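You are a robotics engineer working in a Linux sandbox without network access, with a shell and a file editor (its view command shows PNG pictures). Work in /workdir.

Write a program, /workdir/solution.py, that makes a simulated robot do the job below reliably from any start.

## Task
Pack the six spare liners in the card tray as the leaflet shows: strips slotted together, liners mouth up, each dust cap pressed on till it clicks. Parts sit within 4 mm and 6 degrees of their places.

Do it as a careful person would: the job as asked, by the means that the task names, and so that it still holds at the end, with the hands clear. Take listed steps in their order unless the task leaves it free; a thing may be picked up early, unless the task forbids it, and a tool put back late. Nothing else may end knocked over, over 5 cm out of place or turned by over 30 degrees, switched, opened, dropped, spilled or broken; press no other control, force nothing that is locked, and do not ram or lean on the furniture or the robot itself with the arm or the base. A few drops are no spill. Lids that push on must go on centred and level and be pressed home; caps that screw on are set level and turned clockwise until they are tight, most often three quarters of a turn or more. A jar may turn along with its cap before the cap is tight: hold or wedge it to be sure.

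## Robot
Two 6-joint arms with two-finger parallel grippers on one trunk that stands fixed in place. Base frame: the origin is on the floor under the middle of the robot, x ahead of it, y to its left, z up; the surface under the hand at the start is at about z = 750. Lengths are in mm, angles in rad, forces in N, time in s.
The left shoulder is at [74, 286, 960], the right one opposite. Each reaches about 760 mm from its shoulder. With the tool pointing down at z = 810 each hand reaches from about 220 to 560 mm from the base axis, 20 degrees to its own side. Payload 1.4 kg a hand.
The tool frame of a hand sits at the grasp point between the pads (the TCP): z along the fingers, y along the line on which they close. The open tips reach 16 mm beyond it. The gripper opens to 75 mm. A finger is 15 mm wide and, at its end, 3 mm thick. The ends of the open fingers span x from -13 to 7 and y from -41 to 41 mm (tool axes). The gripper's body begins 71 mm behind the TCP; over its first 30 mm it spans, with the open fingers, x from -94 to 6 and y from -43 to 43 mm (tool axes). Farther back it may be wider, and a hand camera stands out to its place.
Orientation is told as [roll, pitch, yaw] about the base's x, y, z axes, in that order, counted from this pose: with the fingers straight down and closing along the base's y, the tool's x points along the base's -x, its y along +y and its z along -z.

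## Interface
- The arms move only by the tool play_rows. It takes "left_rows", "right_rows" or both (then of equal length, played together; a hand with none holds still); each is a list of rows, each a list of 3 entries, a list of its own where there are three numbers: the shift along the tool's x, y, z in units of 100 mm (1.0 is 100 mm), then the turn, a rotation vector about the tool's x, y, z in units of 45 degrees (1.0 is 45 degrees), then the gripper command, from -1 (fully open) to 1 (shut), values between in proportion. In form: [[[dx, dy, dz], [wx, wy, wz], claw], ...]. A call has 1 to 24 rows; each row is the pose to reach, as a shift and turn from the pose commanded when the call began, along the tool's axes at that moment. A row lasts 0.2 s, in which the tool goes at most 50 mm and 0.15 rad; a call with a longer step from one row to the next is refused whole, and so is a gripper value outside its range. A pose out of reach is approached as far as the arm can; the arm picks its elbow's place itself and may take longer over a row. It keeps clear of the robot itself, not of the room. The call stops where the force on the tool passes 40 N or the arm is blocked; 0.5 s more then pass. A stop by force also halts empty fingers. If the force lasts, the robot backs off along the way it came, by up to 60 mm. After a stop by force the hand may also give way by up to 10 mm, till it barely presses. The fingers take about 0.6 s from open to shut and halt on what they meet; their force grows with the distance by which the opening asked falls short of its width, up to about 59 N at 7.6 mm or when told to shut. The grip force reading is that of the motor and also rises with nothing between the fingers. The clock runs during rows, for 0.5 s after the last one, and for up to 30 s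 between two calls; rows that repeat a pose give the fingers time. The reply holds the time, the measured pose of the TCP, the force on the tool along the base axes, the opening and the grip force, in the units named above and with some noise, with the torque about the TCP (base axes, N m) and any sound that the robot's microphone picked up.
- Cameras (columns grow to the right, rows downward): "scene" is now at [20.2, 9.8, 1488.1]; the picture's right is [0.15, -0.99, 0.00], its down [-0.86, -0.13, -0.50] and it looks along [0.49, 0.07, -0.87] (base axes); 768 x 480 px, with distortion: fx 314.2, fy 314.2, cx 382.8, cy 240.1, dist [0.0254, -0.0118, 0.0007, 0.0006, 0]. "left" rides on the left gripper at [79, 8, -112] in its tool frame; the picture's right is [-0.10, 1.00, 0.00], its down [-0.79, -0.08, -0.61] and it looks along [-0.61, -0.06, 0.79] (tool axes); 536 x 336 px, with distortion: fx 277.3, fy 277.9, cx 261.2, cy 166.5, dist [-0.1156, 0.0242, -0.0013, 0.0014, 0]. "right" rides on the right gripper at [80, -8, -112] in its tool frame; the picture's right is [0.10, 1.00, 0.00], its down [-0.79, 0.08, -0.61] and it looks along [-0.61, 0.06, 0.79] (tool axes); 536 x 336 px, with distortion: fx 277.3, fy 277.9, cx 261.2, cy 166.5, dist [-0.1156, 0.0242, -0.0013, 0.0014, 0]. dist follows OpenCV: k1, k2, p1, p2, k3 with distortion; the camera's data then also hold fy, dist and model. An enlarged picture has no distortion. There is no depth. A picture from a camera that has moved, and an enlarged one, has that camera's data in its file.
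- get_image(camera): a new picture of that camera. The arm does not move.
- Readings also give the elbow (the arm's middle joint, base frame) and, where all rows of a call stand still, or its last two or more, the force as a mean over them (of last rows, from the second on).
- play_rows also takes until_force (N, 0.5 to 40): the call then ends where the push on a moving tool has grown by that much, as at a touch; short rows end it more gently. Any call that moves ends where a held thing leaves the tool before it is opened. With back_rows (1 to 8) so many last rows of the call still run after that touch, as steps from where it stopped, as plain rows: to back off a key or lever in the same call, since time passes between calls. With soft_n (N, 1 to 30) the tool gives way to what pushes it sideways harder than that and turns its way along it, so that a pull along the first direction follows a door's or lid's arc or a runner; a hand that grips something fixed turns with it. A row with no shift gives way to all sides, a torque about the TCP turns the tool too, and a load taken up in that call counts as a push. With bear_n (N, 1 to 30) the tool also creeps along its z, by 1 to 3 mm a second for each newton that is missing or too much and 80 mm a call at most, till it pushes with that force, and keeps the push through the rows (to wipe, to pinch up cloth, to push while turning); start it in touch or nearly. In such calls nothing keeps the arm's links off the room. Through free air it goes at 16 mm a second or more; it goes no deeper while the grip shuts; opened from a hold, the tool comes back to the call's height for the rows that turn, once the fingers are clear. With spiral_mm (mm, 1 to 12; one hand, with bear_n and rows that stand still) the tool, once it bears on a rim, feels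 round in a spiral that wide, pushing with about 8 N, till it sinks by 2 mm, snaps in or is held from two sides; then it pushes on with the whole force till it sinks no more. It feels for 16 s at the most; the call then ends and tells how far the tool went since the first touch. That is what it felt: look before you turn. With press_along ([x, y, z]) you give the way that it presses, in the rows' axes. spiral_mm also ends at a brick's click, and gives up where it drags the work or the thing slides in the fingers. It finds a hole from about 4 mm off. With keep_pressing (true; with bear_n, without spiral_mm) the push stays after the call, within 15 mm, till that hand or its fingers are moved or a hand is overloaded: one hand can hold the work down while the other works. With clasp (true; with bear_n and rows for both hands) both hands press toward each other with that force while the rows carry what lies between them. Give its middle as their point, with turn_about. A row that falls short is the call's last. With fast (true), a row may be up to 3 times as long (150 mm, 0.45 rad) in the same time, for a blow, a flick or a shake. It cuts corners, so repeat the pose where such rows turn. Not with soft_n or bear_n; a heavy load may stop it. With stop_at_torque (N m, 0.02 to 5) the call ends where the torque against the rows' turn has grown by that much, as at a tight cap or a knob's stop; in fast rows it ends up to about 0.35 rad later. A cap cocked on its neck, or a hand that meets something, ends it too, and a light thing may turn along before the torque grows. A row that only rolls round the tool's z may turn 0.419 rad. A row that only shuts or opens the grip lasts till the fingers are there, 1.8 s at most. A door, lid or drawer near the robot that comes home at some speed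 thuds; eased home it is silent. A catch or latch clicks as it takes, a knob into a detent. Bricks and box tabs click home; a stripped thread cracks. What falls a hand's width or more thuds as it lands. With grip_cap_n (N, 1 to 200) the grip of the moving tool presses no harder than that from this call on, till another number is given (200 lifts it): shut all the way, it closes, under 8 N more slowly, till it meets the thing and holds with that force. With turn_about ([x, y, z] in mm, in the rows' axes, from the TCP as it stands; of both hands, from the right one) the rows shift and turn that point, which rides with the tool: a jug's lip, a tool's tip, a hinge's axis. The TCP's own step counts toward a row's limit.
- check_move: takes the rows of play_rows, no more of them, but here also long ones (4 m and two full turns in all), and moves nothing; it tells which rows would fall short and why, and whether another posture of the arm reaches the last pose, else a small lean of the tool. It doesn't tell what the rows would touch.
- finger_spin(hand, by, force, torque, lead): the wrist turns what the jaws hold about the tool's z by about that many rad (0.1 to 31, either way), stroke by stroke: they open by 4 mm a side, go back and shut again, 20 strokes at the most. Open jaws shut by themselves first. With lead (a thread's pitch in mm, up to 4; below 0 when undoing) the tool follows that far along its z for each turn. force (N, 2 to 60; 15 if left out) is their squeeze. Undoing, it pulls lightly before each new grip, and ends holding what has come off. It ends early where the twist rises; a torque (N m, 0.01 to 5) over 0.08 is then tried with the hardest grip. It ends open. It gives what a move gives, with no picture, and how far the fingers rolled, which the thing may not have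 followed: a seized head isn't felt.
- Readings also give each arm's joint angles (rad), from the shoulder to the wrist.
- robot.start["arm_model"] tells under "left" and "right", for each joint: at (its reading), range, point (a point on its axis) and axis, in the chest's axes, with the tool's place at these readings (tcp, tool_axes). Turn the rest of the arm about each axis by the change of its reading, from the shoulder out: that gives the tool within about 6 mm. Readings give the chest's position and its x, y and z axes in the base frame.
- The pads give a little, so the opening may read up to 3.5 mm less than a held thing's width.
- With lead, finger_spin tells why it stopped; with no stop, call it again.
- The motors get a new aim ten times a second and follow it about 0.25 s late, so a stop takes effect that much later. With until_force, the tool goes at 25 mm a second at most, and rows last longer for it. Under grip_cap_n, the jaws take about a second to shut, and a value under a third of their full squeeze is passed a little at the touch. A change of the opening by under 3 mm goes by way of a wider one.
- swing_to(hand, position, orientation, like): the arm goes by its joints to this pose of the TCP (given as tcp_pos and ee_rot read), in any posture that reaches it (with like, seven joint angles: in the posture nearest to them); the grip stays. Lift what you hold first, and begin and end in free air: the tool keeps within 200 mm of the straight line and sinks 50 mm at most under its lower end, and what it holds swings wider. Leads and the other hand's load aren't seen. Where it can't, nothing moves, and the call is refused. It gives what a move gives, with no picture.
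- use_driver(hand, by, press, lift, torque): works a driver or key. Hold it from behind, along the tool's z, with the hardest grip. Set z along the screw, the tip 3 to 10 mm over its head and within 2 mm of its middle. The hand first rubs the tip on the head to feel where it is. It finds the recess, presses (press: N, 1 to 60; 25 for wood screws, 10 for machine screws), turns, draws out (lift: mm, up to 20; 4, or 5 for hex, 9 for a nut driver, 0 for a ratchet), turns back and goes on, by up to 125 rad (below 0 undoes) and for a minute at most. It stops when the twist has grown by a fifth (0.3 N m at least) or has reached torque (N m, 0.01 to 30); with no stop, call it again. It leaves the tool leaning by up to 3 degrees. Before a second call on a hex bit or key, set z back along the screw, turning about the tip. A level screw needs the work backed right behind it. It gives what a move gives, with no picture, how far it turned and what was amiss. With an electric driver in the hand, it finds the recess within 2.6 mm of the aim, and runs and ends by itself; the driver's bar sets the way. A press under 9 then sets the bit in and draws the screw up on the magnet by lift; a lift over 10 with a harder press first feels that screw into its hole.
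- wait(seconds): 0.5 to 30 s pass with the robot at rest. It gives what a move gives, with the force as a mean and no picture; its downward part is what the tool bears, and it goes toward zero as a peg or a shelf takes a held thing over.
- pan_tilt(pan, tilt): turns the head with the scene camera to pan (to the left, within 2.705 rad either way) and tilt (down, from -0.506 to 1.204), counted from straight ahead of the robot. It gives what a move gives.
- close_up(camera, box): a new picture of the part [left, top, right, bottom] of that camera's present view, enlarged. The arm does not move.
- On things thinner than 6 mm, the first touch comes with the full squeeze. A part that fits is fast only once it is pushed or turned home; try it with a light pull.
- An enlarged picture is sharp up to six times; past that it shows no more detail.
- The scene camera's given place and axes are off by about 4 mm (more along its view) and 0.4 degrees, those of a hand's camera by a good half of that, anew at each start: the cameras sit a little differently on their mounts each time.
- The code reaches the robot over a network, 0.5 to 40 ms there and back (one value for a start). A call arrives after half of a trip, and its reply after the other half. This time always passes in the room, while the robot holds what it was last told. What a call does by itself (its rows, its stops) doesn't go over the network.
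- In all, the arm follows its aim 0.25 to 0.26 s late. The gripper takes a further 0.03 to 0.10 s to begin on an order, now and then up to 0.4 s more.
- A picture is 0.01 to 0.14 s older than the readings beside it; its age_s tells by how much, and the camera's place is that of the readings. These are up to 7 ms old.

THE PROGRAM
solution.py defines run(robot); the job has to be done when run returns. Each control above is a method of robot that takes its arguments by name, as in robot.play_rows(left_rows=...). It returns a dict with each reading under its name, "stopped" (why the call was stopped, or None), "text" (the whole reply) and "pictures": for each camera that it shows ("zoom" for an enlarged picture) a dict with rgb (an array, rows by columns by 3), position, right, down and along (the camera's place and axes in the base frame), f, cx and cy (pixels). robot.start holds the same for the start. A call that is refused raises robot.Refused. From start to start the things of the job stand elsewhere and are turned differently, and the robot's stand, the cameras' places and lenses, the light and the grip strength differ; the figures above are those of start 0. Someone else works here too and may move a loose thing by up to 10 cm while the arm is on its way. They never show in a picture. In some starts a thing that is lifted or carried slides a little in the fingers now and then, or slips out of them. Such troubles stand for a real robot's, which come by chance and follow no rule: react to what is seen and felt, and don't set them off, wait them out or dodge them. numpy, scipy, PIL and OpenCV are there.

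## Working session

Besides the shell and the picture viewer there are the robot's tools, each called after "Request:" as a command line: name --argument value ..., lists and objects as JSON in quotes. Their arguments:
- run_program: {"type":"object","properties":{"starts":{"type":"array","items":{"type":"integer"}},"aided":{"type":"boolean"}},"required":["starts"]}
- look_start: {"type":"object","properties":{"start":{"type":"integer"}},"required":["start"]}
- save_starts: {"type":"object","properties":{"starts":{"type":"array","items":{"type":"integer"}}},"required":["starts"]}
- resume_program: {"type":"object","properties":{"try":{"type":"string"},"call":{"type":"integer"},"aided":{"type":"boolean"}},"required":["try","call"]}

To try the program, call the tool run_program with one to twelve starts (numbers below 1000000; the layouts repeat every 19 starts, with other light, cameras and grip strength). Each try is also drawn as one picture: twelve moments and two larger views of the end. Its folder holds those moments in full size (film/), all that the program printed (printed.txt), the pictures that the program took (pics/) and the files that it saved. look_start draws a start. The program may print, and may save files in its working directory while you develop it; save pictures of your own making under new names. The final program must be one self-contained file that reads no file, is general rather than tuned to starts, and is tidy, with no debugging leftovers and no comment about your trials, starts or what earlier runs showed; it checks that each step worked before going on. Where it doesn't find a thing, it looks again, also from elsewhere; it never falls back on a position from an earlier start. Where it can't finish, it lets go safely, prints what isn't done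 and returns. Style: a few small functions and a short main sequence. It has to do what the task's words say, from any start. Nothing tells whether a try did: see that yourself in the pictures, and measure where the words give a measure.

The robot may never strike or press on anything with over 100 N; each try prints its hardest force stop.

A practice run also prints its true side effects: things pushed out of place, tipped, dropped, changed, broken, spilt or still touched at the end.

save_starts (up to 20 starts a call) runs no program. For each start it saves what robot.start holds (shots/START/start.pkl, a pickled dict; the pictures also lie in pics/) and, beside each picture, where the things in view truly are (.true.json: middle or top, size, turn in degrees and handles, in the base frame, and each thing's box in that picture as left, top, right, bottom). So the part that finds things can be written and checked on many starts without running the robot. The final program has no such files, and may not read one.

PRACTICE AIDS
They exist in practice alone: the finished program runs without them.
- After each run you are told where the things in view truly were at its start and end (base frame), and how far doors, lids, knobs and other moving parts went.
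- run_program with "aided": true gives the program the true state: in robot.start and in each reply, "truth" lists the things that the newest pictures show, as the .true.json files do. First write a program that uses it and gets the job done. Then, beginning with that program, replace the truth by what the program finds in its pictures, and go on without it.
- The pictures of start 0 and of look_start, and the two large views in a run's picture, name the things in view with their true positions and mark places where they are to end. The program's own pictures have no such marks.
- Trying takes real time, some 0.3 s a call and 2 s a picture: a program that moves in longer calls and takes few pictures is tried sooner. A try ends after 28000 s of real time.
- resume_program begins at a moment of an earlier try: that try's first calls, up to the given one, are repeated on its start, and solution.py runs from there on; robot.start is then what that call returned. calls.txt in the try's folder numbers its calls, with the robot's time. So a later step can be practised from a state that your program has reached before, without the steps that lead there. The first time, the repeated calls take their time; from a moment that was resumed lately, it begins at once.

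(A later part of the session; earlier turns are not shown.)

```bash
cd /workdir; for s in 12 2 11; do ./sm 036_start$s 100; done; grep -A200 -m1 'PLAN.*long' runs/036_start12/log.txt | grep -v _tray | ./lg 110 | head -90
```

```text
#60 t145
#60 right long strip 6.69 [604 -268] -> [471 28] [25.5 24.8]
#101 right short strip 1.70 [514 -269] -> [471 56] [34.6 35]
#153 right short strip 1.36 [559 -268] -> [443 -11] [19.8 20]
SETBACK #204 the short strip does not go down to the floor @ put_strip sink_strip
#208 right short strip 0.02 [44 0 37] tilt160 -> [443 -7] [179.2 19.6]
SETBACK #237 the short strip does not go down to the floor @ put_strip sink_strip
#249 right short strip 3.50 [46 0 40] tilt160 -> [736 -90] [179.2 19.2]
SETBACK #249 there is no room to rest the short strip @ put_strip regrip_strip regrip rest_on_bench
#257 right short strip 3.50 [46 0 40] tilt160 -> [736 -90] [179.2 19.2]
SETBACK #257 there is no room to rest the short strip @ put_strip regrip_strip regrip rest_on_bench
#265 right short strip 3.50 [46 0 40] tilt160 -> [736 -90] [179.2 19.2]
SETBACK #265 there is no room to rest the short strip @ put_strip regrip_strip regrip rest_on_bench
#273 right short strip 3.50 [46 0 40] tilt160 -> [736 -90] [179.2 19.2]
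SETBACK #273 there is no room to rest the short strip @ put_strip regrip_strip regrip rest_on_bench
REGRIP [520 -120] 0.25 [19.7 19.7]
END 287 537.3 96
#60 left tray 4.72 [548 97] -> [488 37] [0.8 0.8]
#77 right long strip 6.45 [616 -161] -> [488 40] [40.6 40]
#121 right short strip 0.96 [526 -162] -> [488 71] [35.1 35]
#154 right short strip 1.31 [571 -161] -> [475 3] [35.1 35]
#193 left tray 0.03 [475 31] -> [542 91] [10 9.8]
#210 left liner 0.25 [637 380] -> [562 20] [40 40]
#233 left liner 0.37 [535 557] -> [571 83] [30 30]
#260 left liner 0.28 [373 149] -> [578 149] [30 30]
#284 left liner 0.24 [371 422] -> [485 36] [30 30]
#308 left liner 0.23 [340 319] -> [496 100] [30 30]
#350 left liner 2.58 [440 241] tilt90 -> [350 350] [25 65]
#372 left liner 0.24 [350 350] -> [509 164] [30 30]
#396 left cap 0.15 [311 -146] -> [573 151 870] [25 25]
#434 left cap 0.01 [356 7] -> [509 164 870] [10 10]
#482 left cap 0.20 [368 -67] -> [560 87 870] [25 25]
#517 left cap 0.48 [375 -224] -> [496 100 870] [35 35]
#551 right cap 0.72 [694 -207] -> [547 23 870] [40 40]
SETBACK #611 a cap does not click on @ put_cap
#613 right cap 0.00 [4 0 16] tilt140 -> [547 24 870] [179.2 39.8]
SETBACK #651 a cap does not click on @ put_cap
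#653 t1320
SETBACK #653 no arm can carry the next cap @ set_aside fetch
#655 right cap 0.00 [4 0 16] tilt140 -> [547 24 870] [179.2 39.8]
SETBACK #692 a cap does not click on @ put_cap
#693 t1404
SETBACK #693 no arm can carry the next cap @ set_aside fetch
#694 right cap 0.00 [4 0 16] tilt140 -> [548 24 870] [179.2 39.8]
SETBACK #737 a cap does not click on @ put_cap
#737 t1494
END 737 1494.2 136
#60 left tray 5.05 [474 130] tilt1 -> [454 90] [1 1]
#79 right long strip 0.35 [551 -168] -> [454 90] [35.4 35]
#128 right short strip 0.99 [461 -166] -> [478 89] [35.4 35]
#176 right short strip 0.77 [506 -167] -> [411 90] [25.4 25]
#212 left tray 0.00 [445 89] -> [469 123] [0.8 0.9]
#229 left liner 0.22 [616 530] -> [529 82] [40 40]
#251 left liner 0.23 [522 596] -> [531 151] [30 30]
#275 left liner 0.23 [437 395] -> [459 91] [30 30]
#298 left liner 0.24 [316 310] -> [463 156] [30 30]
#322 left liner 0.21 [308 196] -> [392 96] [30 30]
#355 left liner 6.50 [583 327] tilt65 -> [0 0 0] [29.7 95]
REGRIP [310 207.5 778.5] 6.03 [94.7 55]
#379 left liner 2.21 [64 0 49] tilt125 -> [290 490] [179.2 54.7]
#390 left liner 0.21 [290 490] -> [398 161] [30 30]
#413 left cap 0.06 [418 -29] -> [527 151 870] [20 20]
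SETBACK #417 a cap is not where it was @ fetch pick_up approach see
#426 left cap 0.06 [342 -37] -> [527 151 870] [20 20]
#469 left cap 0.06 [484 -17] -> [463 156 870] [20 20]
#496 left cap 0.30 [282 -97] -> [522 86 870] [30 30]
#522 left cap 0.28 [306 89] -> [398 161 870] [5.1 5.1]
#558 right cap 0.34 [313 -250] -> [458 91 870] [30 30]
#591 right cap 0.34 [643 -193] -> [393 96 870] [30 30]
SETBACK #643 a cap does not click on @ put_cap
#645 right cap 0.00 [5 0 18] tilt150 -> [393 96 870] [179.2 30.1]
END 685 1383.2 132
PLAN #60 t145 right long strip 6.69 [604 -268 756] -> [471 28 753] pitch [25.5 24.8]
  [016_see] [2.5 -1 -0.6 0.2 0 -0.2] 0.94 131 err[-6.5 0 -0.8] tilt 0/0
gripped 1.90 [0.6 2 1.6]
lifted 1.90 [-1.1 -0.5 -16.1] [-1.6 0.3 -0.5]
lifted 1.90 [-3.7 1.4 -6.8] [-2.2 0.1 -1.5]
  [018_far_strip] [-3.4 0 3.9 -0.4 -0.2 -0.1] 0.94 180 err[-8.1 3.4 1.4] tilt 1/1
rubbed [1.4 1.7] [0 -2.8] [-4.3 4.1]
ends 0 [3.3 3.7] [0.3 -0.7] [-10.6 0.8]
rubbed [0.9 1.3] [-0.2 -3.9] [-11.9 0.1]
ends 1 [2 2.1] [-0.7 -1.4] [-12.7 -6.8]
down 22 25.84 [-1.4 -1.1 -0.3]
down 5 8.97 [-0.2 -0.7 0.7]
down -5 2.25 [3.7 1.3 3.8]
DONE long strip err[-8.9 3.3 -8] tilt 0/0
STATE 101 217
PLAN #101 t217 right short strip 1.70 [514 -269 756] -> [471 56 753] pitch [34.6 35]
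  [025_see] [-0.5 -2.8 -0.4 -0.1 0 -0.1] 0.80 90 err[-8.3 2.1 -0.1] tilt 1/0
gripped 1.90 [-0.6 0.2 1.1]
lifted 1.90 [-0.2 0.3 -3.1] [0.7 -1.3 -1.6]
  [027_far_strip] [-1.2 0.1 0.9 -0.1 0.2 -0.2] 0.86 127 err[-8 3.7 1.5] tilt 1/2
rubbed [0.8 1.1] [1.1 0.4] [-0.6 9.1]
ends 0 [1.1 1.7] [-0.2 0.1] [-12.3 -0.1]
rubbed [0 0.5] [0.9 -0.5] [-14.5 -3]
ends 1 [0.7 0.8] [-0.1 -0.5] [-10.9 -4.8]
rubbed [-0.1 0.4] [0.5 0] [-15.5 -3.7]
ends 1 [3.3 3.5] [-0.9 -0.8] [-11.1 -5.3]
rubbed [-2.3 -2] [0.1 0.8] [-4.8 4.5]
ends 0 [0.5 1.1] [-0.7 0.4] [-12.3 0.6]
rubbed [-0.3 0.4] [0 0.3] [-14.2 -0.7]
ends 1 [1.3 1.5] [-1.1 -0.6] [-11.2 -5.5]
down 22 29.04 [-3 -2.2 -0.2]
down 5 11.43 [-0.4 -0.8 1.6]
down -5 3.77 [-0.8 0.5 2.9]
DONE short strip err[-7.4 -0.5 -10] tilt 0/1
STATE 153 317.5
PLAN #153 t318 right short strip 1.36 [559 -268 756] -> [443 -11 753] pitch [19.8 20]
  [039_see] [0.1 -2.1 -0.3 0.1 0 -0.1] 0.89 91 err[-7.7 1.6 -0.3] tilt 0/0
gripped 1.90 [-0.7 0.8 0.1]
lifted 1.90 [-0.9 -0.5 -4.8] [-0.3 -0.3 -1.2]
  [041_far_strip] [-1.7 0.4 -1.4 0.1 0.3 0.1] 0.97 141 err[-6.8 3 0.8] tilt 1/0
rubbed [-0.8 -0.3] [0 -0.2] [1.1 11.8]
ends 0 [1 1.5] [-0.4 -0.5] [-7.9 3.8]
rubbed [0.2 0.5] [-0.9 -1] [-5.3 3.5]
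ends 0 [1.4 2] [-1.9 -1.2] [-15.4 -3.6]
rubbed [-1.2 -0.8] [-0.8 0] [-20.5 -9.8]
ends 1 [-0.3 -0.2] [-0.6 0.1] [-16.4 -11.2]
down 22 23.89 [-2.4 -2.2 -0.7]
down 5 5.96 [-2 -0.7 -0.2]
down -5 4.85 [0 0 5.3]
  [051_far_strip] [0 0 0 0 0 0] 0.00 0 err[-7 2.4 4.3] tilt 0/0
down -6 5.39 [1.3 0.2 4.7]
  [054_far_strip] [0 0 0 0 0 0] 0.00 0 err[-6.9 2.3 4.1] tilt 0/0
down -8 4.83 [3.1 1.4 6.6]
  [057_far_strip] [0 0 0 0 0 0] 0.00 0 err[-6.8 2.4 4] tilt 0/0
SETBACK #204 t398 the short strip does not go down to the floor @ put_strip sink_strip
  [058_headtray] [0.8 -1.8 -0.1 0 0.1 0.2] 1.00 273 err[-7.8 2.4 -0.1] tilt 0/0
PLAN #208 t405 right short strip 0.02 [44 0 37] tilt160 -> [443 -7 753] pitch [179.2 19.6]
  [060_far_strip] [0.9 0.6 -2.9 0.2 -0.1 0] 0.97 148 err[-6.4 2.8 0.9] tilt 1/0
rubbed [-0.5 -0.1] [0.5 0.7] [-2 7.7]
ends 0 [-0.8 -0.2] [-0.6 -0.2] [-12.6 0.4]
rubbed [-2.7 -2] [0.4 0.9] [-13.9 -0.3]
ends 1 [-1.1 -0.9] [-0.7 -1] [-8.2 -1.3]
rubbed [1.9 2.6] [-0.8 -1.2] [-16.2 -2.6]
ends 1 [2.8 3] [-0.4 -0.1] [-12.3 -6.3]
down 22 34.66 [-3.8 -2 1.6]
  [068_far_strip] [0 0 0 0 0 0] 0.00 0 err[-9.7 3.2 5.2] tilt 1/5
down 5 29.25 [-4.1 -2.8 6.3]
  [071_far_strip] [0 0 0 0 0 0] 0.00 0 err[-9.7 3.4 4.9] tilt 1/4
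SETBACK #237 t455 the short strip does not go down to the floor @ put_strip sink_strip
  [072_headtray] [-8 -30.3 0.2 -0.2 -0.1 1.9] 0.43 128 err[27.6 -7.5 -69.8] tilt 0/3
  [073_headtray] [34.8 0.1 0.1 0 0.1 10.8] 0.14 54 err[59.9 423.3 -209.9] tilt 0/7
PLAN #249 t468 right short strip 3.50 [46 0 40] tilt160 -> [736 -90 753] pitch [179.2 19.2]
SETBACK #249 t468 there is no room to rest the short strip @ put_strip regrip_strip regrip rest_on_bench
  [074_headtray] [9.9 -0.4 0 0 0 -0.5] 0.56 67 err[381.4 272.1 -210] tilt 1/7
  [075_headtray] [-0.1 -0.3 0 0 0 -0.5] 0.55 72 err[375.3 273.7 -209] tilt 0/6
PLAN #257 t476 right short strip 3.50 [46 0 40] tilt160 -> [736 -90 753] pitch [179.2 19.2]
SETBACK #257 t476 there is no room to rest the short strip @ put_strip regrip_strip regrip rest_on_bench
  [076_headtray] [9.9 -0.3 0 0 0 -0.5] 0.57 68 err[385.3 273.1 -208] tilt 1/6
  [077_headtray] [10.3 -0.3 0 0.1 0 -0.5] 0.59 70 err[385.7 273 -208] tilt 1/6
PLAN #265 t487 right short strip 3.50 [46 0 40] tilt160 -> [736 -90 753] pitch [179.2 19.2]
SETBACK #265 t487 there is no room to rest the short strip @ put_strip regrip_strip regrip rest_on_bench
  [078_headtray] [9.9 -0.3 0 0 0 -0.5] 0.57 68 err[384.2 273.1 -208] tilt 1/6
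  [079_headtray] [58.8 2.9 0.2 0 0.1 0] 0.74 29 err[429.2 274.8 -208.8] tilt 0/6
PLAN #273 t498 right short strip 3.50 [46 0 40] tilt160 -> [736 -90 753] pitch [179.2 19.2]
SETBACK #273 t498 there is no room to rest the short strip @ put_strip regrip_strip regrip rest_on_bench
REGRIP [520 -120 750] 0.25 [19.7 19.7]
down [8.1 2 20.4] [-2.2 -2 14.8]
END 287 537.3 96
```

```bash
cd /workdir && wc -l src/*.py && cat src/e_arm.py src/h_handling.py
```

```text
   133 src/a_geometry.py
   211 src/b_things.py
   215 src/c_vision.py
   182 src/d_survey.py
   222 src/e_arm.py
   216 src/f_plan.py
   387 src/g_cell.py
   232 src/h_handling.py
   125 src/i_strips.py
   178 src/j_main.py
  2101 total


# ---------------------------------------------------------------- an arm

OPEN = 75.0
FRICTION = np.array([0.2, 0.7, 0.45, 0.35, 0.35, 0.38]) * DEG     # how far each joint trails its command
STIFFNESS = np.array([80, 80, 80, 10, 10, 10]) * 1e3             # N mm per rad
# What sets the true hand apart from its reading: the base's shift, the joints' offsets,
# their sag under weight and the camera's shift and turn on its mount.
USUAL_ERRORS = np.r_[np.zeros(9), np.full(6, 0.3 * DEG), np.zeros(6)]
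ERROR_SIGMAS = np.r_[7, 7, 3, np.full(6, 1.8 * DEG), np.full(6, 0.3 * DEG), np.full(3, 2.0), np.full(3, 0.25 * DEG)]
MODEL_NOISE = spread(0.7, 0.7, 0.7, 0.2, 0.2, 0.2)
# The corners of what a hand's camera sees of its own hand.
FINGER = np.vstack([np.transpose(grid(*spans)) for spans in
                    (((-9, 9), (-2, 6), 18), ((-37, 9), (-2, 11), -15), ((-90, 9), (-2, 34), -71))])
PALM = np.transpose(grid((-95, 9), (-48, 48), (-62, -110)))


def hand_spheres(opening):
    """The fingers, gripper and camera as spheres (x, y, z, radius) in the tool's frame."""
    spheres = [(x, y, -84, 19) for x in (-78, -44, -10) for y in (-28, 0, 28)]
    spheres += [(-44, 0, z, 33) for z in (-112, -140, -166)] + [(10, 0, -126, 22), (45, 0, -126, 22), (84, 0, -124, 24)]
    for z in (14, 6, -3, -14, -26, -40, -56):
        radius = np.interp(z, (-63, -15, 15), (12.5, 3.5, 1.5))
        back = np.interp(z, (-58, -38, 15), (-94, -55, -6))
        for x in np.linspace(back + radius, 6 - radius, int((6 - back) / (2 * radius + 6)) + 1):
            spheres += [(x, side * (opening / 2 + radius), z, radius) for side in (-1, 1)]
    return np.array(spheres)


def row_count(poses, stride):
    """How many rows lie between the first of these poses and each of them, at a stride in mm."""
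    steps = inverse(poses[:-1]) @ poses[1:]
    turned = Rotation.from_matrix(steps[:, :3, :3]).magnitude()
    return np.r_[0, np.cumsum(np.maximum(length(origin(steps)), 330 * turned) / stride + 1e-9)]


class Arm:
    """Moves one arm along joint paths, making up for friction and for the error of its readings."""

    def __init__(self, robot, side):
        self.robot, self.side = robot, side
        outward = 1 if side == "left" else -1
        self.base = np.array([60, 300 * outward, 960.0])
        self.parked = np.array([1.45 * outward, -0.25, -0.1, 1.2, 0, 0])
        self.aside = np.array([0.3 * outward, 0.1, -0.1, 1.1, 0, 0])
        self.read(robot.start)
        self.lead, self.burden = np.zeros((2, 6))     # command minus reading: against friction, and against the load's weight
        self.push = np.zeros(3)                       # a force that the tool is to exert as it moves
        self.opening, self.held, self.clicked = OPEN, None, False
        picture = robot.start["pictures"][side]
        self.mount = inverse(joint_frames(self.base, self.joints)[-1]) @ camera_pose(picture)
        self.mount[:3, 3] = 79.5, 7.8 * outward, -112
        self.lens = View(picture, np.eye(4))
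        self.errors, self.error_covariance, self.sightings = USUAL_ERRORS, np.diag(ERROR_SIGMAS ** 2), []

    def read(self, reply):
        value = lambda name: reply[f"{self.side}_{name}"]
        roll, pitch, yaw = value("ee_rot")
        self.joints = solve_joints(self.base, shift(value("tcp_pos")) @ turn(Z, yaw) @ turn(Y, pitch) @ turn(X, roll) @ DOWN)
        self.width, self.force = value("gripper_width"), np.array(value("force"))

    # ---- where the hand truly is

    def joint_errors(self, joints, errors):
        frames = joint_frames(self.base, np.nan_to_num(joints))
        weights = [(2, origin(frames[2])), (3, origin(frames[3])), (6, carry(frames[6], (-30, 0, -110)))]
        levers = [sum(at - origin(frames[i]) for last, at in weights if i < last) for i in range(6)]
        torques = [(np.cross(Z, levers[i]) * (frames[i][..., :3, :3] @ JOINT_AXES[i])).sum(-1) / 100 for i in range(6)]
        return errors[..., 3:9] + errors[..., 9:15] * np.stack(torques, -1)

    def frames(self, joints, errors=None):
        errors = self.errors if errors is None else errors
        return joint_frames(self.base + errors[..., :3], joints + self.joint_errors(joints, errors))

    def camera(self, joints, errors):
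        return self.frames(joints, errors)[-1] @ self.mount @ nudge(errors[..., 15:])

    @property
    def pose(self):
        return self.frames(self.joints)[-1]

    @property
    def load(self):
        """What it holds, where it now is."""
        return Thing(self.held.kind, self.pose @ self.held.pose)

    def joints_for(self, poses, margin=0.0):
        """The readings at which the tool truly has these poses; NaN where it can't."""
        true = solve_joints(self.base + self.errors[:3], poses)
        joints = true - self.joint_errors(true - self.errors[3:9], self.errors)
        inside = ((joints > JOINT_LOW + margin) & (joints < JOINT_HIGH - margin)).all(-1)
        return np.where(inside[..., None], joints, np.nan)

    def camera_slopes(self, joints, frame):
        """How the errors shift and turn a frame that rides with the camera."""
        cameras = self.camera(joints, self.errors + np.vstack([0 * ERROR_SIGMAS, np.diag(ERROR_SIGMAS) * 1e-3]))
        return as_step(inverse(frame) @ cameras[1:] @ inverse(cameras[0]) @ frame).T / (ERROR_SIGMAS * 1e-3)

    def doubt(self, view, frame):
        """The covariance with which a frame may seem displaced in a view of this hand's camera."""
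        slopes = self.camera_slopes(view.joints, frame)
        return slopes @ self.error_covariance @ slopes.T + transfer(MODEL_NOISE, inverse(frame) @ view.pose)

    def learn(self, view, fit, true_pose):
        """Fits the errors anew, with one more sighting of a thing whose pose is known."""
        noise = np.linalg.inv(fit.information + np.eye(6) * 1e-4) + transfer(MODEL_NOISE, inverse(fit.pose) @ view.pose)
        self.sightings.append((view.joints, inverse(view.pose) @ fit.pose, true_pose, np.linalg.inv(noise)))
        for _ in range(4):
            information = np.diag(ERROR_SIGMAS ** -2.0)
            pull = information @ (USUAL_ERRORS - self.errors)
            for joints, seen, true, weight in self.sightings:
                seeming = self.camera(joints, self.errors) @ seen
                slopes, miss = self.camera_slopes(joints, seeming), as_step(inverse(seeming) @ true)
                information, pull = information + slopes.T @ weight @ slopes, pull + slopes.T @ weight @ miss
            self.error_covariance = np.linalg.inv(information)
            self.errors = self.errors + self.error_covariance @ pull

    def look(self, points=None):
        """A view from the hand's camera, enlarged around the points if there are any."""
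        seen = None if points is None else carry(inverse(self.camera(self.joints, self.errors)), points)
        picture = self.robot.close_up(camera=self.side, box=self.lens.box_around(seen))["pictures"]["zoom"]
        view = View(picture, self.camera(self.joints, self.errors))
        view.joints, view.tool = self.joints, self.pose
        finger = FINGER + Y * self.width / 2
        for corners in (finger, finger * [1, -1, 1], PALM):
            cv2.fillConvexPoly(view.blind, cv2.convexHull(view.project(carry(view.tool, corners)).astype(np.int32)), 1)
        return view

    # ---- moving

    def play(self, commands, **options):
        """Plays rows that end at these commanded joint angles."""
        first = np.array([self.joints + self.lead, commands[0]])
        commands = np.vstack([np.linspace(*first, int(row_count(joint_frames(self.base, first)[-1], 44)[-1]) + 2)[1:-1], commands])
        for part in np.array_split(commands, (len(commands) + 23) // 24):
            self.send(part, options)

    def send(self, commands, options):
        joints = np.vstack([self.joints + self.lead, commands])
        weight = LINER_WEIGHT if self.held and self.held.kind == "liner" else 0
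        burdens = (self.push + weight * Z) @ self.slopes(0 * Z, joints) / STIFFNESS
        burdens[0] = self.burden
        poses = joint_frames(self.base, joints + burdens)[-1]
        steps = as_step(inverse(poses[0]) @ poses[1:])
        rows = [[(step[:3] / 100).tolist(), (step[3:] / (45 * DEG)).tolist(), 1 - 2 * self.opening / OPEN] for step in steps]
        reply = self.robot.play_rows(**{f"{self.side}_rows": rows}, **options)
        self.read(reply)
        self.clicked |= any(sound in reply["text"].partition("heard:")[2] for sound in ("snap", "click"))
        self.lead, self.burden = commands[-1] - self.joints, burdens[-1]
        if reply["stopped"] or "out of reach" in reply["text"]:
            self.lead, self.burden = np.zeros((2, 6))
            raise Trouble(f"the {self.side} arm {reply['stopped'] or 'fell short of its aim'}")

    def drive(self, stops, touching):
        """Plays a row for each of these joint angles, with the command as far ahead as friction holds the joint back."""
        leads = [np.clip(self.lead, -FRICTION, FRICTION)]
        for move in np.diff(np.vstack([self.joints, stops]), axis=0):
            leads.append(np.clip(leads[-1] + 1.5 * move, -FRICTION, FRICTION))
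        for commands in np.array_split(stops + leads[1:], (len(stops) + 23) // 24):
            self.play(commands)
        if not touching:
            self.lead = np.where(np.abs(leads[-1]) < FRICTION, np.clip(self.lead, -FRICTION, FRICTION), leads[-1])

    def follow(self, path, stride=36.0, touching=False):
        """Goes through joint angles, easing in and out."""
        path = np.vstack([self.joints, path])
        path = np.vstack([np.linspace(a, b, 2 + int(np.abs(b - a).max() / 0.02)) for a, b in zip(path, path[1:])])
        along = row_count(joint_frames(self.base, path)[-1], stride)
        ramp = np.arange(1, int(along[-1] + min(along[-1], 2)) + 3)
        pace = np.cumsum(np.minimum(np.minimum(ramp, ramp[::-1]), 3))
        self.drive(np.stack([np.interp(pace / pace[-1] * along[-1], along, column) for column in path.T], -1), touching)

    def reach(self, poses):
        joints = self.joints_for(poses)
        if np.isnan(joints).any():
            raise Trouble(f"a pose is out of the {self.side} arm's reach")
        return joints

    def line_to(self, pose, stride=20.0, touching=False):
        self.follow(self.reach(between(self.pose, pose, np.linspace(0.25, 1, 4))), stride, touching)

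    def settle(self, pose, tolerance=1.5, tries=5):
        """Corrects what friction left over, in free air."""
        for _ in range(tries):
            miss = as_step(inverse(pose) @ self.pose)
            if length(miss[:3]) < tolerance and length(miss[3:]) < tolerance / 120:
                return
            self.follow([0.3 * self.joints + 0.7 * self.reach(pose)])

    def slopes(self, point, joints=None):
        """How a point that rides with the tool moves with each joint."""
        frames = joint_frames(self.base, self.joints if joints is None else joints)
        return np.stack([np.cross(frame[..., :3, :3] @ axis, carry(frames[-1], point) - origin(frame))
                         for frame, axis in zip(frames, JOINT_AXES)], -1)

    def rub(self, point, pivot, stroke, sink):
        """Rubs a point of what it holds to and fro with the light joints, while the shoulder leans on it by sink mm."""
        slopes = self.slopes(point)
        task = np.vstack([slopes, 0.25 * self.slopes(pivot), np.diag([30, 900, 900, 30, 30, 20])])
        move = np.linalg.lstsq(task, np.r_[stroke, np.zeros(9)], rcond=None)[0]
        lead = np.array([0, FRICTION[1] - sink / slopes[2, 1], 0.5 * FRICTION[2], 0, 0, 0])
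        rows = np.arange(1, 25)[:, None]
        easing, shares = np.minimum(rows / 3, 1), np.interp(rows, (1, 6, 16, 23, 24), (0, 1, -1, 0.3, 0))
        self.play(self.joints + self.lead + easing * (lead - self.lead) + shares * move)

    def press(self, point, force):
        """Bends the soft joints by just so much that a point riding with the tool presses down with this force."""
        lead = self.slopes(point).T @ (-force * Z) / STIFFNESS
        self.play(self.joints + np.linspace(self.lead, lead + np.clip(lead, -FRICTION, FRICTION), 6)[1:])

    @contextlib.contextmanager
    def pushing(self, force):
        self.push = force
        try:
            yield
        finally:
            self.push = np.zeros(3)

    def grip(self, opening, force=200):
        self.opening = float(opening)
        self.play(np.tile(self.joints + self.lead, (4, 1)), grip_cap_n=force)


# ---------------------------------------------------------------- picking up and letting go

def approach(cell, plan, opening):
    """Goes to a thing, looks at it once more and brings the fingers in. Returns the pose aimed at."""
    arm, back = plan.arm, HANDLING[plan.thing.kind].back
    arm.opening = OPEN if opening else 0
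    cell.travel(arm, arm.reach(plan.thing.pose @ plan.closing @ shift(0, 0, -back)))
    aim = cell.see(arm, plan.thing) @ plan.closing
    arm.opening = opening
    for distance, stride in ((0.7 * back, 20), (0.4 * back, 8), (7, 6), (0, 3)):
        arm.line_to(aim @ shift(0, 0, -distance), stride)
    arm.settle(aim, 2.0, 3)
    return aim


def shut_on(arm, kind, aim, force=200):
    """Shuts the fingers on a thing. Returns how far the hand was off its aim."""
    miss = nudge(as_step(inverse(aim) @ arm.pose) * [1, 0, 1, 0, 1, 0])
    arm.grip(0, force)
    note("gripped", arm.width, as_step(inverse(aim) @ arm.pose)[:3])
    if not HANDLING[kind].width * 0.85 - 2 < arm.width < HANDLING[kind].width + 14:
        raise Trouble(f"the fingers did not close on the {kind}")
    return miss


def draw_out(arm, aim, slide):
    """Slides a wedged strip out of its rails, leaning on it just enough to keep it upright between them."""
    aside = np.cross(Z, unit(slide))
    with arm.pushing(1.5 * np.sign(aside @ aim[:3, 2]) * aside):
        arm.line_to(shift(slide) @ aim, 8, touching=True)
    note("drawn", arm.width, origin(arm.pose - aim) - slide)
    arm.line_to(shift(slide - PLATE * Z) @ aim, 4, touching=True)
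    note("drawn", arm.width, origin(arm.pose - aim) - slide)
    arm.grip(0)


def pick_up(cell, plan):
    arm, thing, way = plan.arm, plan.thing, HANDLING[plan.thing.kind]
    aim, slide = approach(cell, plan, way.opening), slide_out(thing.kind, plan.closing, plan.holding)
    arm.held = Thing(thing.kind, inverse(plan.holding @ shut_on(arm, thing.kind, aim, 3 if slide else 200)))
    cell.loose.remove(thing)
    if slide:
        draw_out(arm, aim, slide * (aim @ inverse(plan.closing))[:3, 0])
    lifted = shift(0, 0, way.lift) @ arm.pose
    for pull in (0, 1, 5, 10):
        with arm.pushing(pull * Z):
            arm.line_to(lifted, 5, touching=True)
        note("lifted", arm.width, origin(arm.pose - lifted), arm.force)
        if origin(lifted - arm.pose)[2] < 8:
            return check_hold(arm)
    cell.loose.append(thing)
    let_go(arm, way.opening, way.back)
    raise Trouble(f"the {thing.kind} does not come up")


def still_holds(arm):
    return arm.held is not None and arm.width > HANDLING[arm.held.kind].width * 0.85 - 2


def check_hold(arm):
    if not still_holds(arm):
        raise Trouble(f"the {arm.held.kind} slipped out of the fingers")


def seen_grip(arm, view):
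    """The tool's pose in the frame of the liner or cap that it holds, as far as its camera can tell."""
    load = arm.load
    across = np.outer(*[inverse(arm.held.pose)[:3, 1]] * 2)
    slides = spread(1, 1, 1, 0.3, 0.3, 0) + np.kron(np.diag([9, 0]), np.eye(3) - across) + np.kron(np.diag([0, (4 * DEG) ** 2]), across)
    fit = widening_fit(view, load, transfer(slides, shift(0, 0, 0.6 * PROFILES[load.kind][-1, 0])), enough=0.7 if load.kind == "liner" else 0.85)
    note("held", view, fit, load)
    check_hold(arm)
    if fit.support > 0.7 and length(origin(fit.pose - load.pose)) > 10:
        arm.held.pose = inverse(view.tool) @ fit.pose
    return inverse(fit.pose) @ view.tool if fit.support > 0.55 else inverse(arm.held.pose)


def let_go(arm, opening, back):
    """Takes the strain out of the arm, opens the fingers and draws them back."""
    arm.held = None
    arm.press(0 * Z, 0)
    arm.grip(opening)
    arm.line_to(arm.pose @ shift(0, 0, -back), 9)


def lower(arm, tools):
    """Goes down through tool poses, the first of them in free air. False if what it holds is stopped on the way."""
    arm.line_to(tools[0], 8, touching=True)
    arm.settle(tools[0], 2.0)
    for tool in tools[1:]:
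        arm.line_to(tool, 4, touching=True)
        note("down", origin(arm.pose - tool), arm.force)
        if origin(arm.pose - tool)[2] > 13:
            return False
    return True


def set_down(cell, arm, place):
    """Sets what the hand holds on the bench."""
    kind, way = arm.held.kind, HANDLING[arm.held.kind]
    cell.travel(arm, arm.reach(shift(0, 0, 40) @ place @ inverse(arm.held.pose)))
    seen_grip(arm, arm.look(arm.load.hull(12)))
    lower(arm, shift(0, 0, [12, -4]) @ place @ inverse(arm.held.pose))
    arm.press(origin(arm.held.pose), 2)
    cell.loose.append(Thing(kind, place))
    let_go(arm, way.opening, way.back)


def rest_on_bench(cell, arm, stance, grips, costs):
    """Rests what the hand holds on the bench, where it could change to one of these grips. Returns the cheapest of them."""
    now, kind, things = inverse(arm.held.pose), arm.held.kind, cell.things()
    x, y, spin = grid(np.arange(250, 600, 30), np.arange(-480, 541, 30), SPINS)
    spots, spheres = shift(x, y, BENCH) @ turn(Z, spin) @ stance, Thing(kind, np.eye(4)).spheres()
    centres = carry(spots, spheres[:, :3])
    spots = spots[(room_around(centres, spheres[:, 3], things) > 15) & (cell.inset(centres).min(1) > 50)]
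    efforts = np.array([awkwardness(arm, [spots @ grip, shift(0, 0, 45) @ spots @ grip], things, arm.width + 8, 25) for grip in [now, *grips]])
    total = efforts[0] + efforts[1:] + costs[:, None] + length(origin(spots - cell.tray.pose)) / 1000
    if total.min(initial=np.inf) == np.inf:
        raise Trouble(f"there is no room to rest the {kind}")
    better, spot = grips[total.min(1).argmin()], spots[total.min(0).argmin()]
    note("REGRIP", origin(spot), total.min(), tilt(np.array([now, better]) @ DOWN) / DEG)
    cell.travel(arm, arm.reach(shift(0, 0, 45) @ spot @ now))
    lower(arm, shift(0, 0, [10, -5]) @ spot @ now)
    return better


def regrip(cell, arm, stance, grips, costs):
    """Changes to another grip while the thing rests on the bench between loose fingers."""
    kind, better = arm.held.kind, rest_on_bench(cell, arm, stance, grips, costs)
    aim, arm.held = levelled(arm.load.pose @ inverse(stance), BENCH) @ stance @ better, None
    arm.grip(HANDLING[kind].width + 8)
    arm.line_to(aim, 5)
    arm.settle(aim, 2.0, 3)
    arm.held = Thing(kind, inverse(better @ shut_on(arm, kind, aim)))
    arm.line_to(shift(0, 0, 45) @ aim, 6)


def regrip_liner(cell, arm):
    """Lays the liner down and grips it from nearer its mouth."""
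    now = inverse(arm.held.pose)
    facing = turn(Z, heading(now[:3, 1]) - 90 * DEG)
    side, pitches = np.sign(now[2, 0]), np.array([40, 47, 55]) * DEG
    stance = shift(0, 0, PROFILES["liner"][:, 1].max()) @ turn(Y, -side * 90 * DEG) @ shift(0, 0, -LINER_HEIGHT / 2) @ inverse(facing)
    regrip(cell, arm, stance, facing @ round_grips(78, 0, side * pitches, 4, 0).closing, 6 * pitches)


def drag_tray(cell, plan):
    arm, way = plan.arm, HANDLING["tray"]
    note("PLAN", plan)
    if not arm:
        return
    shut_on(arm, "tray", approach(cell, plan, way.opening))
    grip = inverse(cell.tray.pose) @ arm.pose
    try:
        for stride in (7, 3):
            arm.line_to(plan.place @ grip, stride, touching=True)
    finally:
        cell.tray.pose = levelled(arm.pose @ inverse(grip), BENCH)
    let_go(arm, way.release, way.back)
    cell.see_tray(arm)


def slide_cap(cell, plan):
    arm, move = plan.arm, origin(plan.place - plan.thing.pose)
    end = shift(move + 10 * unit(move)) @ approach(cell, plan, 0)
    arm.line_to(end, 5, touching=True)
    note("slid", origin(arm.pose - end), arm.force)
    plan.thing.pose = plan.place
    arm.line_to(shift(-6 * unit(move)) @ end @ shift(0, 0, -HANDLING["cap"].back), 7)
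    cell.survey()


# ---------------------------------------------------------------- the liners and their caps

def put_liner(cell, arm, seat):
    """Lowers a liner a little clear of the strips' edges, and then along their faces past the tray's rim."""
    outward = np.sign(origin(seat).round()) * [1, 1, 0]
    way = shift(np.outer([2, 2, -2, -2, 0, 0], outward) + np.outer([74, 57, 56, 36, 10, -4], Z)) @ seat
    cell.travel(arm, arm.reach(cell.tray.pose @ shift(0, 0, HANDLING["liner"].drop) @ seat @ inverse(arm.held.pose)))
    for trust, offset in ((0.2, 0), (1, 0), (0.8, 6), (0.8, -6)):
        if not cell.track_tray():
            raise Trouble("the tray is not where it was")
        seen = seen_grip(arm, arm.look(arm.load.hull(12)))
        grip = shift(offset * unit(seen[:3, 0] * [1, 1, 0])) @ between(inverse(arm.held.pose), seen, trust)
        if lower(arm, cell.tray.pose @ way @ grip):
            return
        arm.line_to(cell.tray.pose @ shift(0, 0, HANDLING["liner"].drop) @ seat @ grip, 6, touching=True)
    raise Trouble("the liner does not go down into its cell")


def see_lip(cell, arm, seat):
    """Holds the cap a little beyond its liner, so that the hand's camera sees both. Returns the cap's place and the grip."""
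    place = cell.tray.pose @ seat
    tool = place @ inverse(arm.held.pose)
    beyond = unit(origin(place - tool @ arm.mount) * [1, 1, 0])
    cell.travel(arm, arm.reach(shift(14 * beyond + 44 * Z) @ tool))
    view = arm.look(np.vstack([arm.load.hull(6), Thing("cap", place).hull(12)]))
    liner = Thing("liner", place @ shift(0, 0, CAP_DEPTH - LINER_HEIGHT))
    fit = widening_fit(view, liner, arm.doubt(view, liner.pose) + spread(4, 4, 1.5, 0.5, 0.5, 0), [arm.load], lip_outline)
    note("lip", view, fit, liner, [arm.load])
    if fit.support < 0.65 or fit.count < 25:
        raise Trouble("a liner's lip is not in sight")
    return shift(carry(fit.pose, LINER_HEIGHT * Z) - carry(liner.pose, LINER_HEIGHT * Z)) @ place, seen_grip(arm, view)


def cap_at(grip, offset, height, slant):
    """The tool's pose in the frame of a cap's place, when the cap is off along the tool's x, above the lip and slanted."""
    ahead = unit(grip[:3, 0] * [1, 1, 0])
    return shift(offset * ahead + (CAP_DEPTH + height) * Z) @ turn(np.cross(Z, ahead), slant * DEG) @ grip


def put_cap(cell, arm, seat):
    """Draws one side of the cap's rim against the lip, which centres it, then levels the cap and presses till it clicks."""
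    arm.clicked = False
    for aside in (0, 0, 1.5, -1.5):
        place, grip = see_lip(cell, arm, seat)
        grip = grip @ shift(0, aside, 0)
        arm.line_to(place @ cap_at(grip, 4, 12, 10), 8)
        arm.settle(place @ cap_at(grip, 4, 7, 10), 1.3)
        for stage, stride in (((4, -1.5, 10), 2), ((-4, -3, 10), 1), ((0, -4, 0), 4), ((0, -CAP_DEPTH, 0), 2)):
            arm.line_to(place @ cap_at(grip, *stage), stride, touching=True)
            note("stage", stage, origin(inverse(place) @ arm.load.pose), arm.clicked)
        for force in (5, 10):
            if arm.clicked or origin(arm.load.pose - place)[2] < 6:
                arm.press(origin(arm.held.pose), force)
                note("press", force, origin(inverse(place) @ arm.load.pose), arm.clicked)
            if arm.clicked:
                return
        arm.line_to(place @ cap_at(grip, 0, 22, 0), 6, touching=True)
    raise Trouble("a cap does not click on")
```

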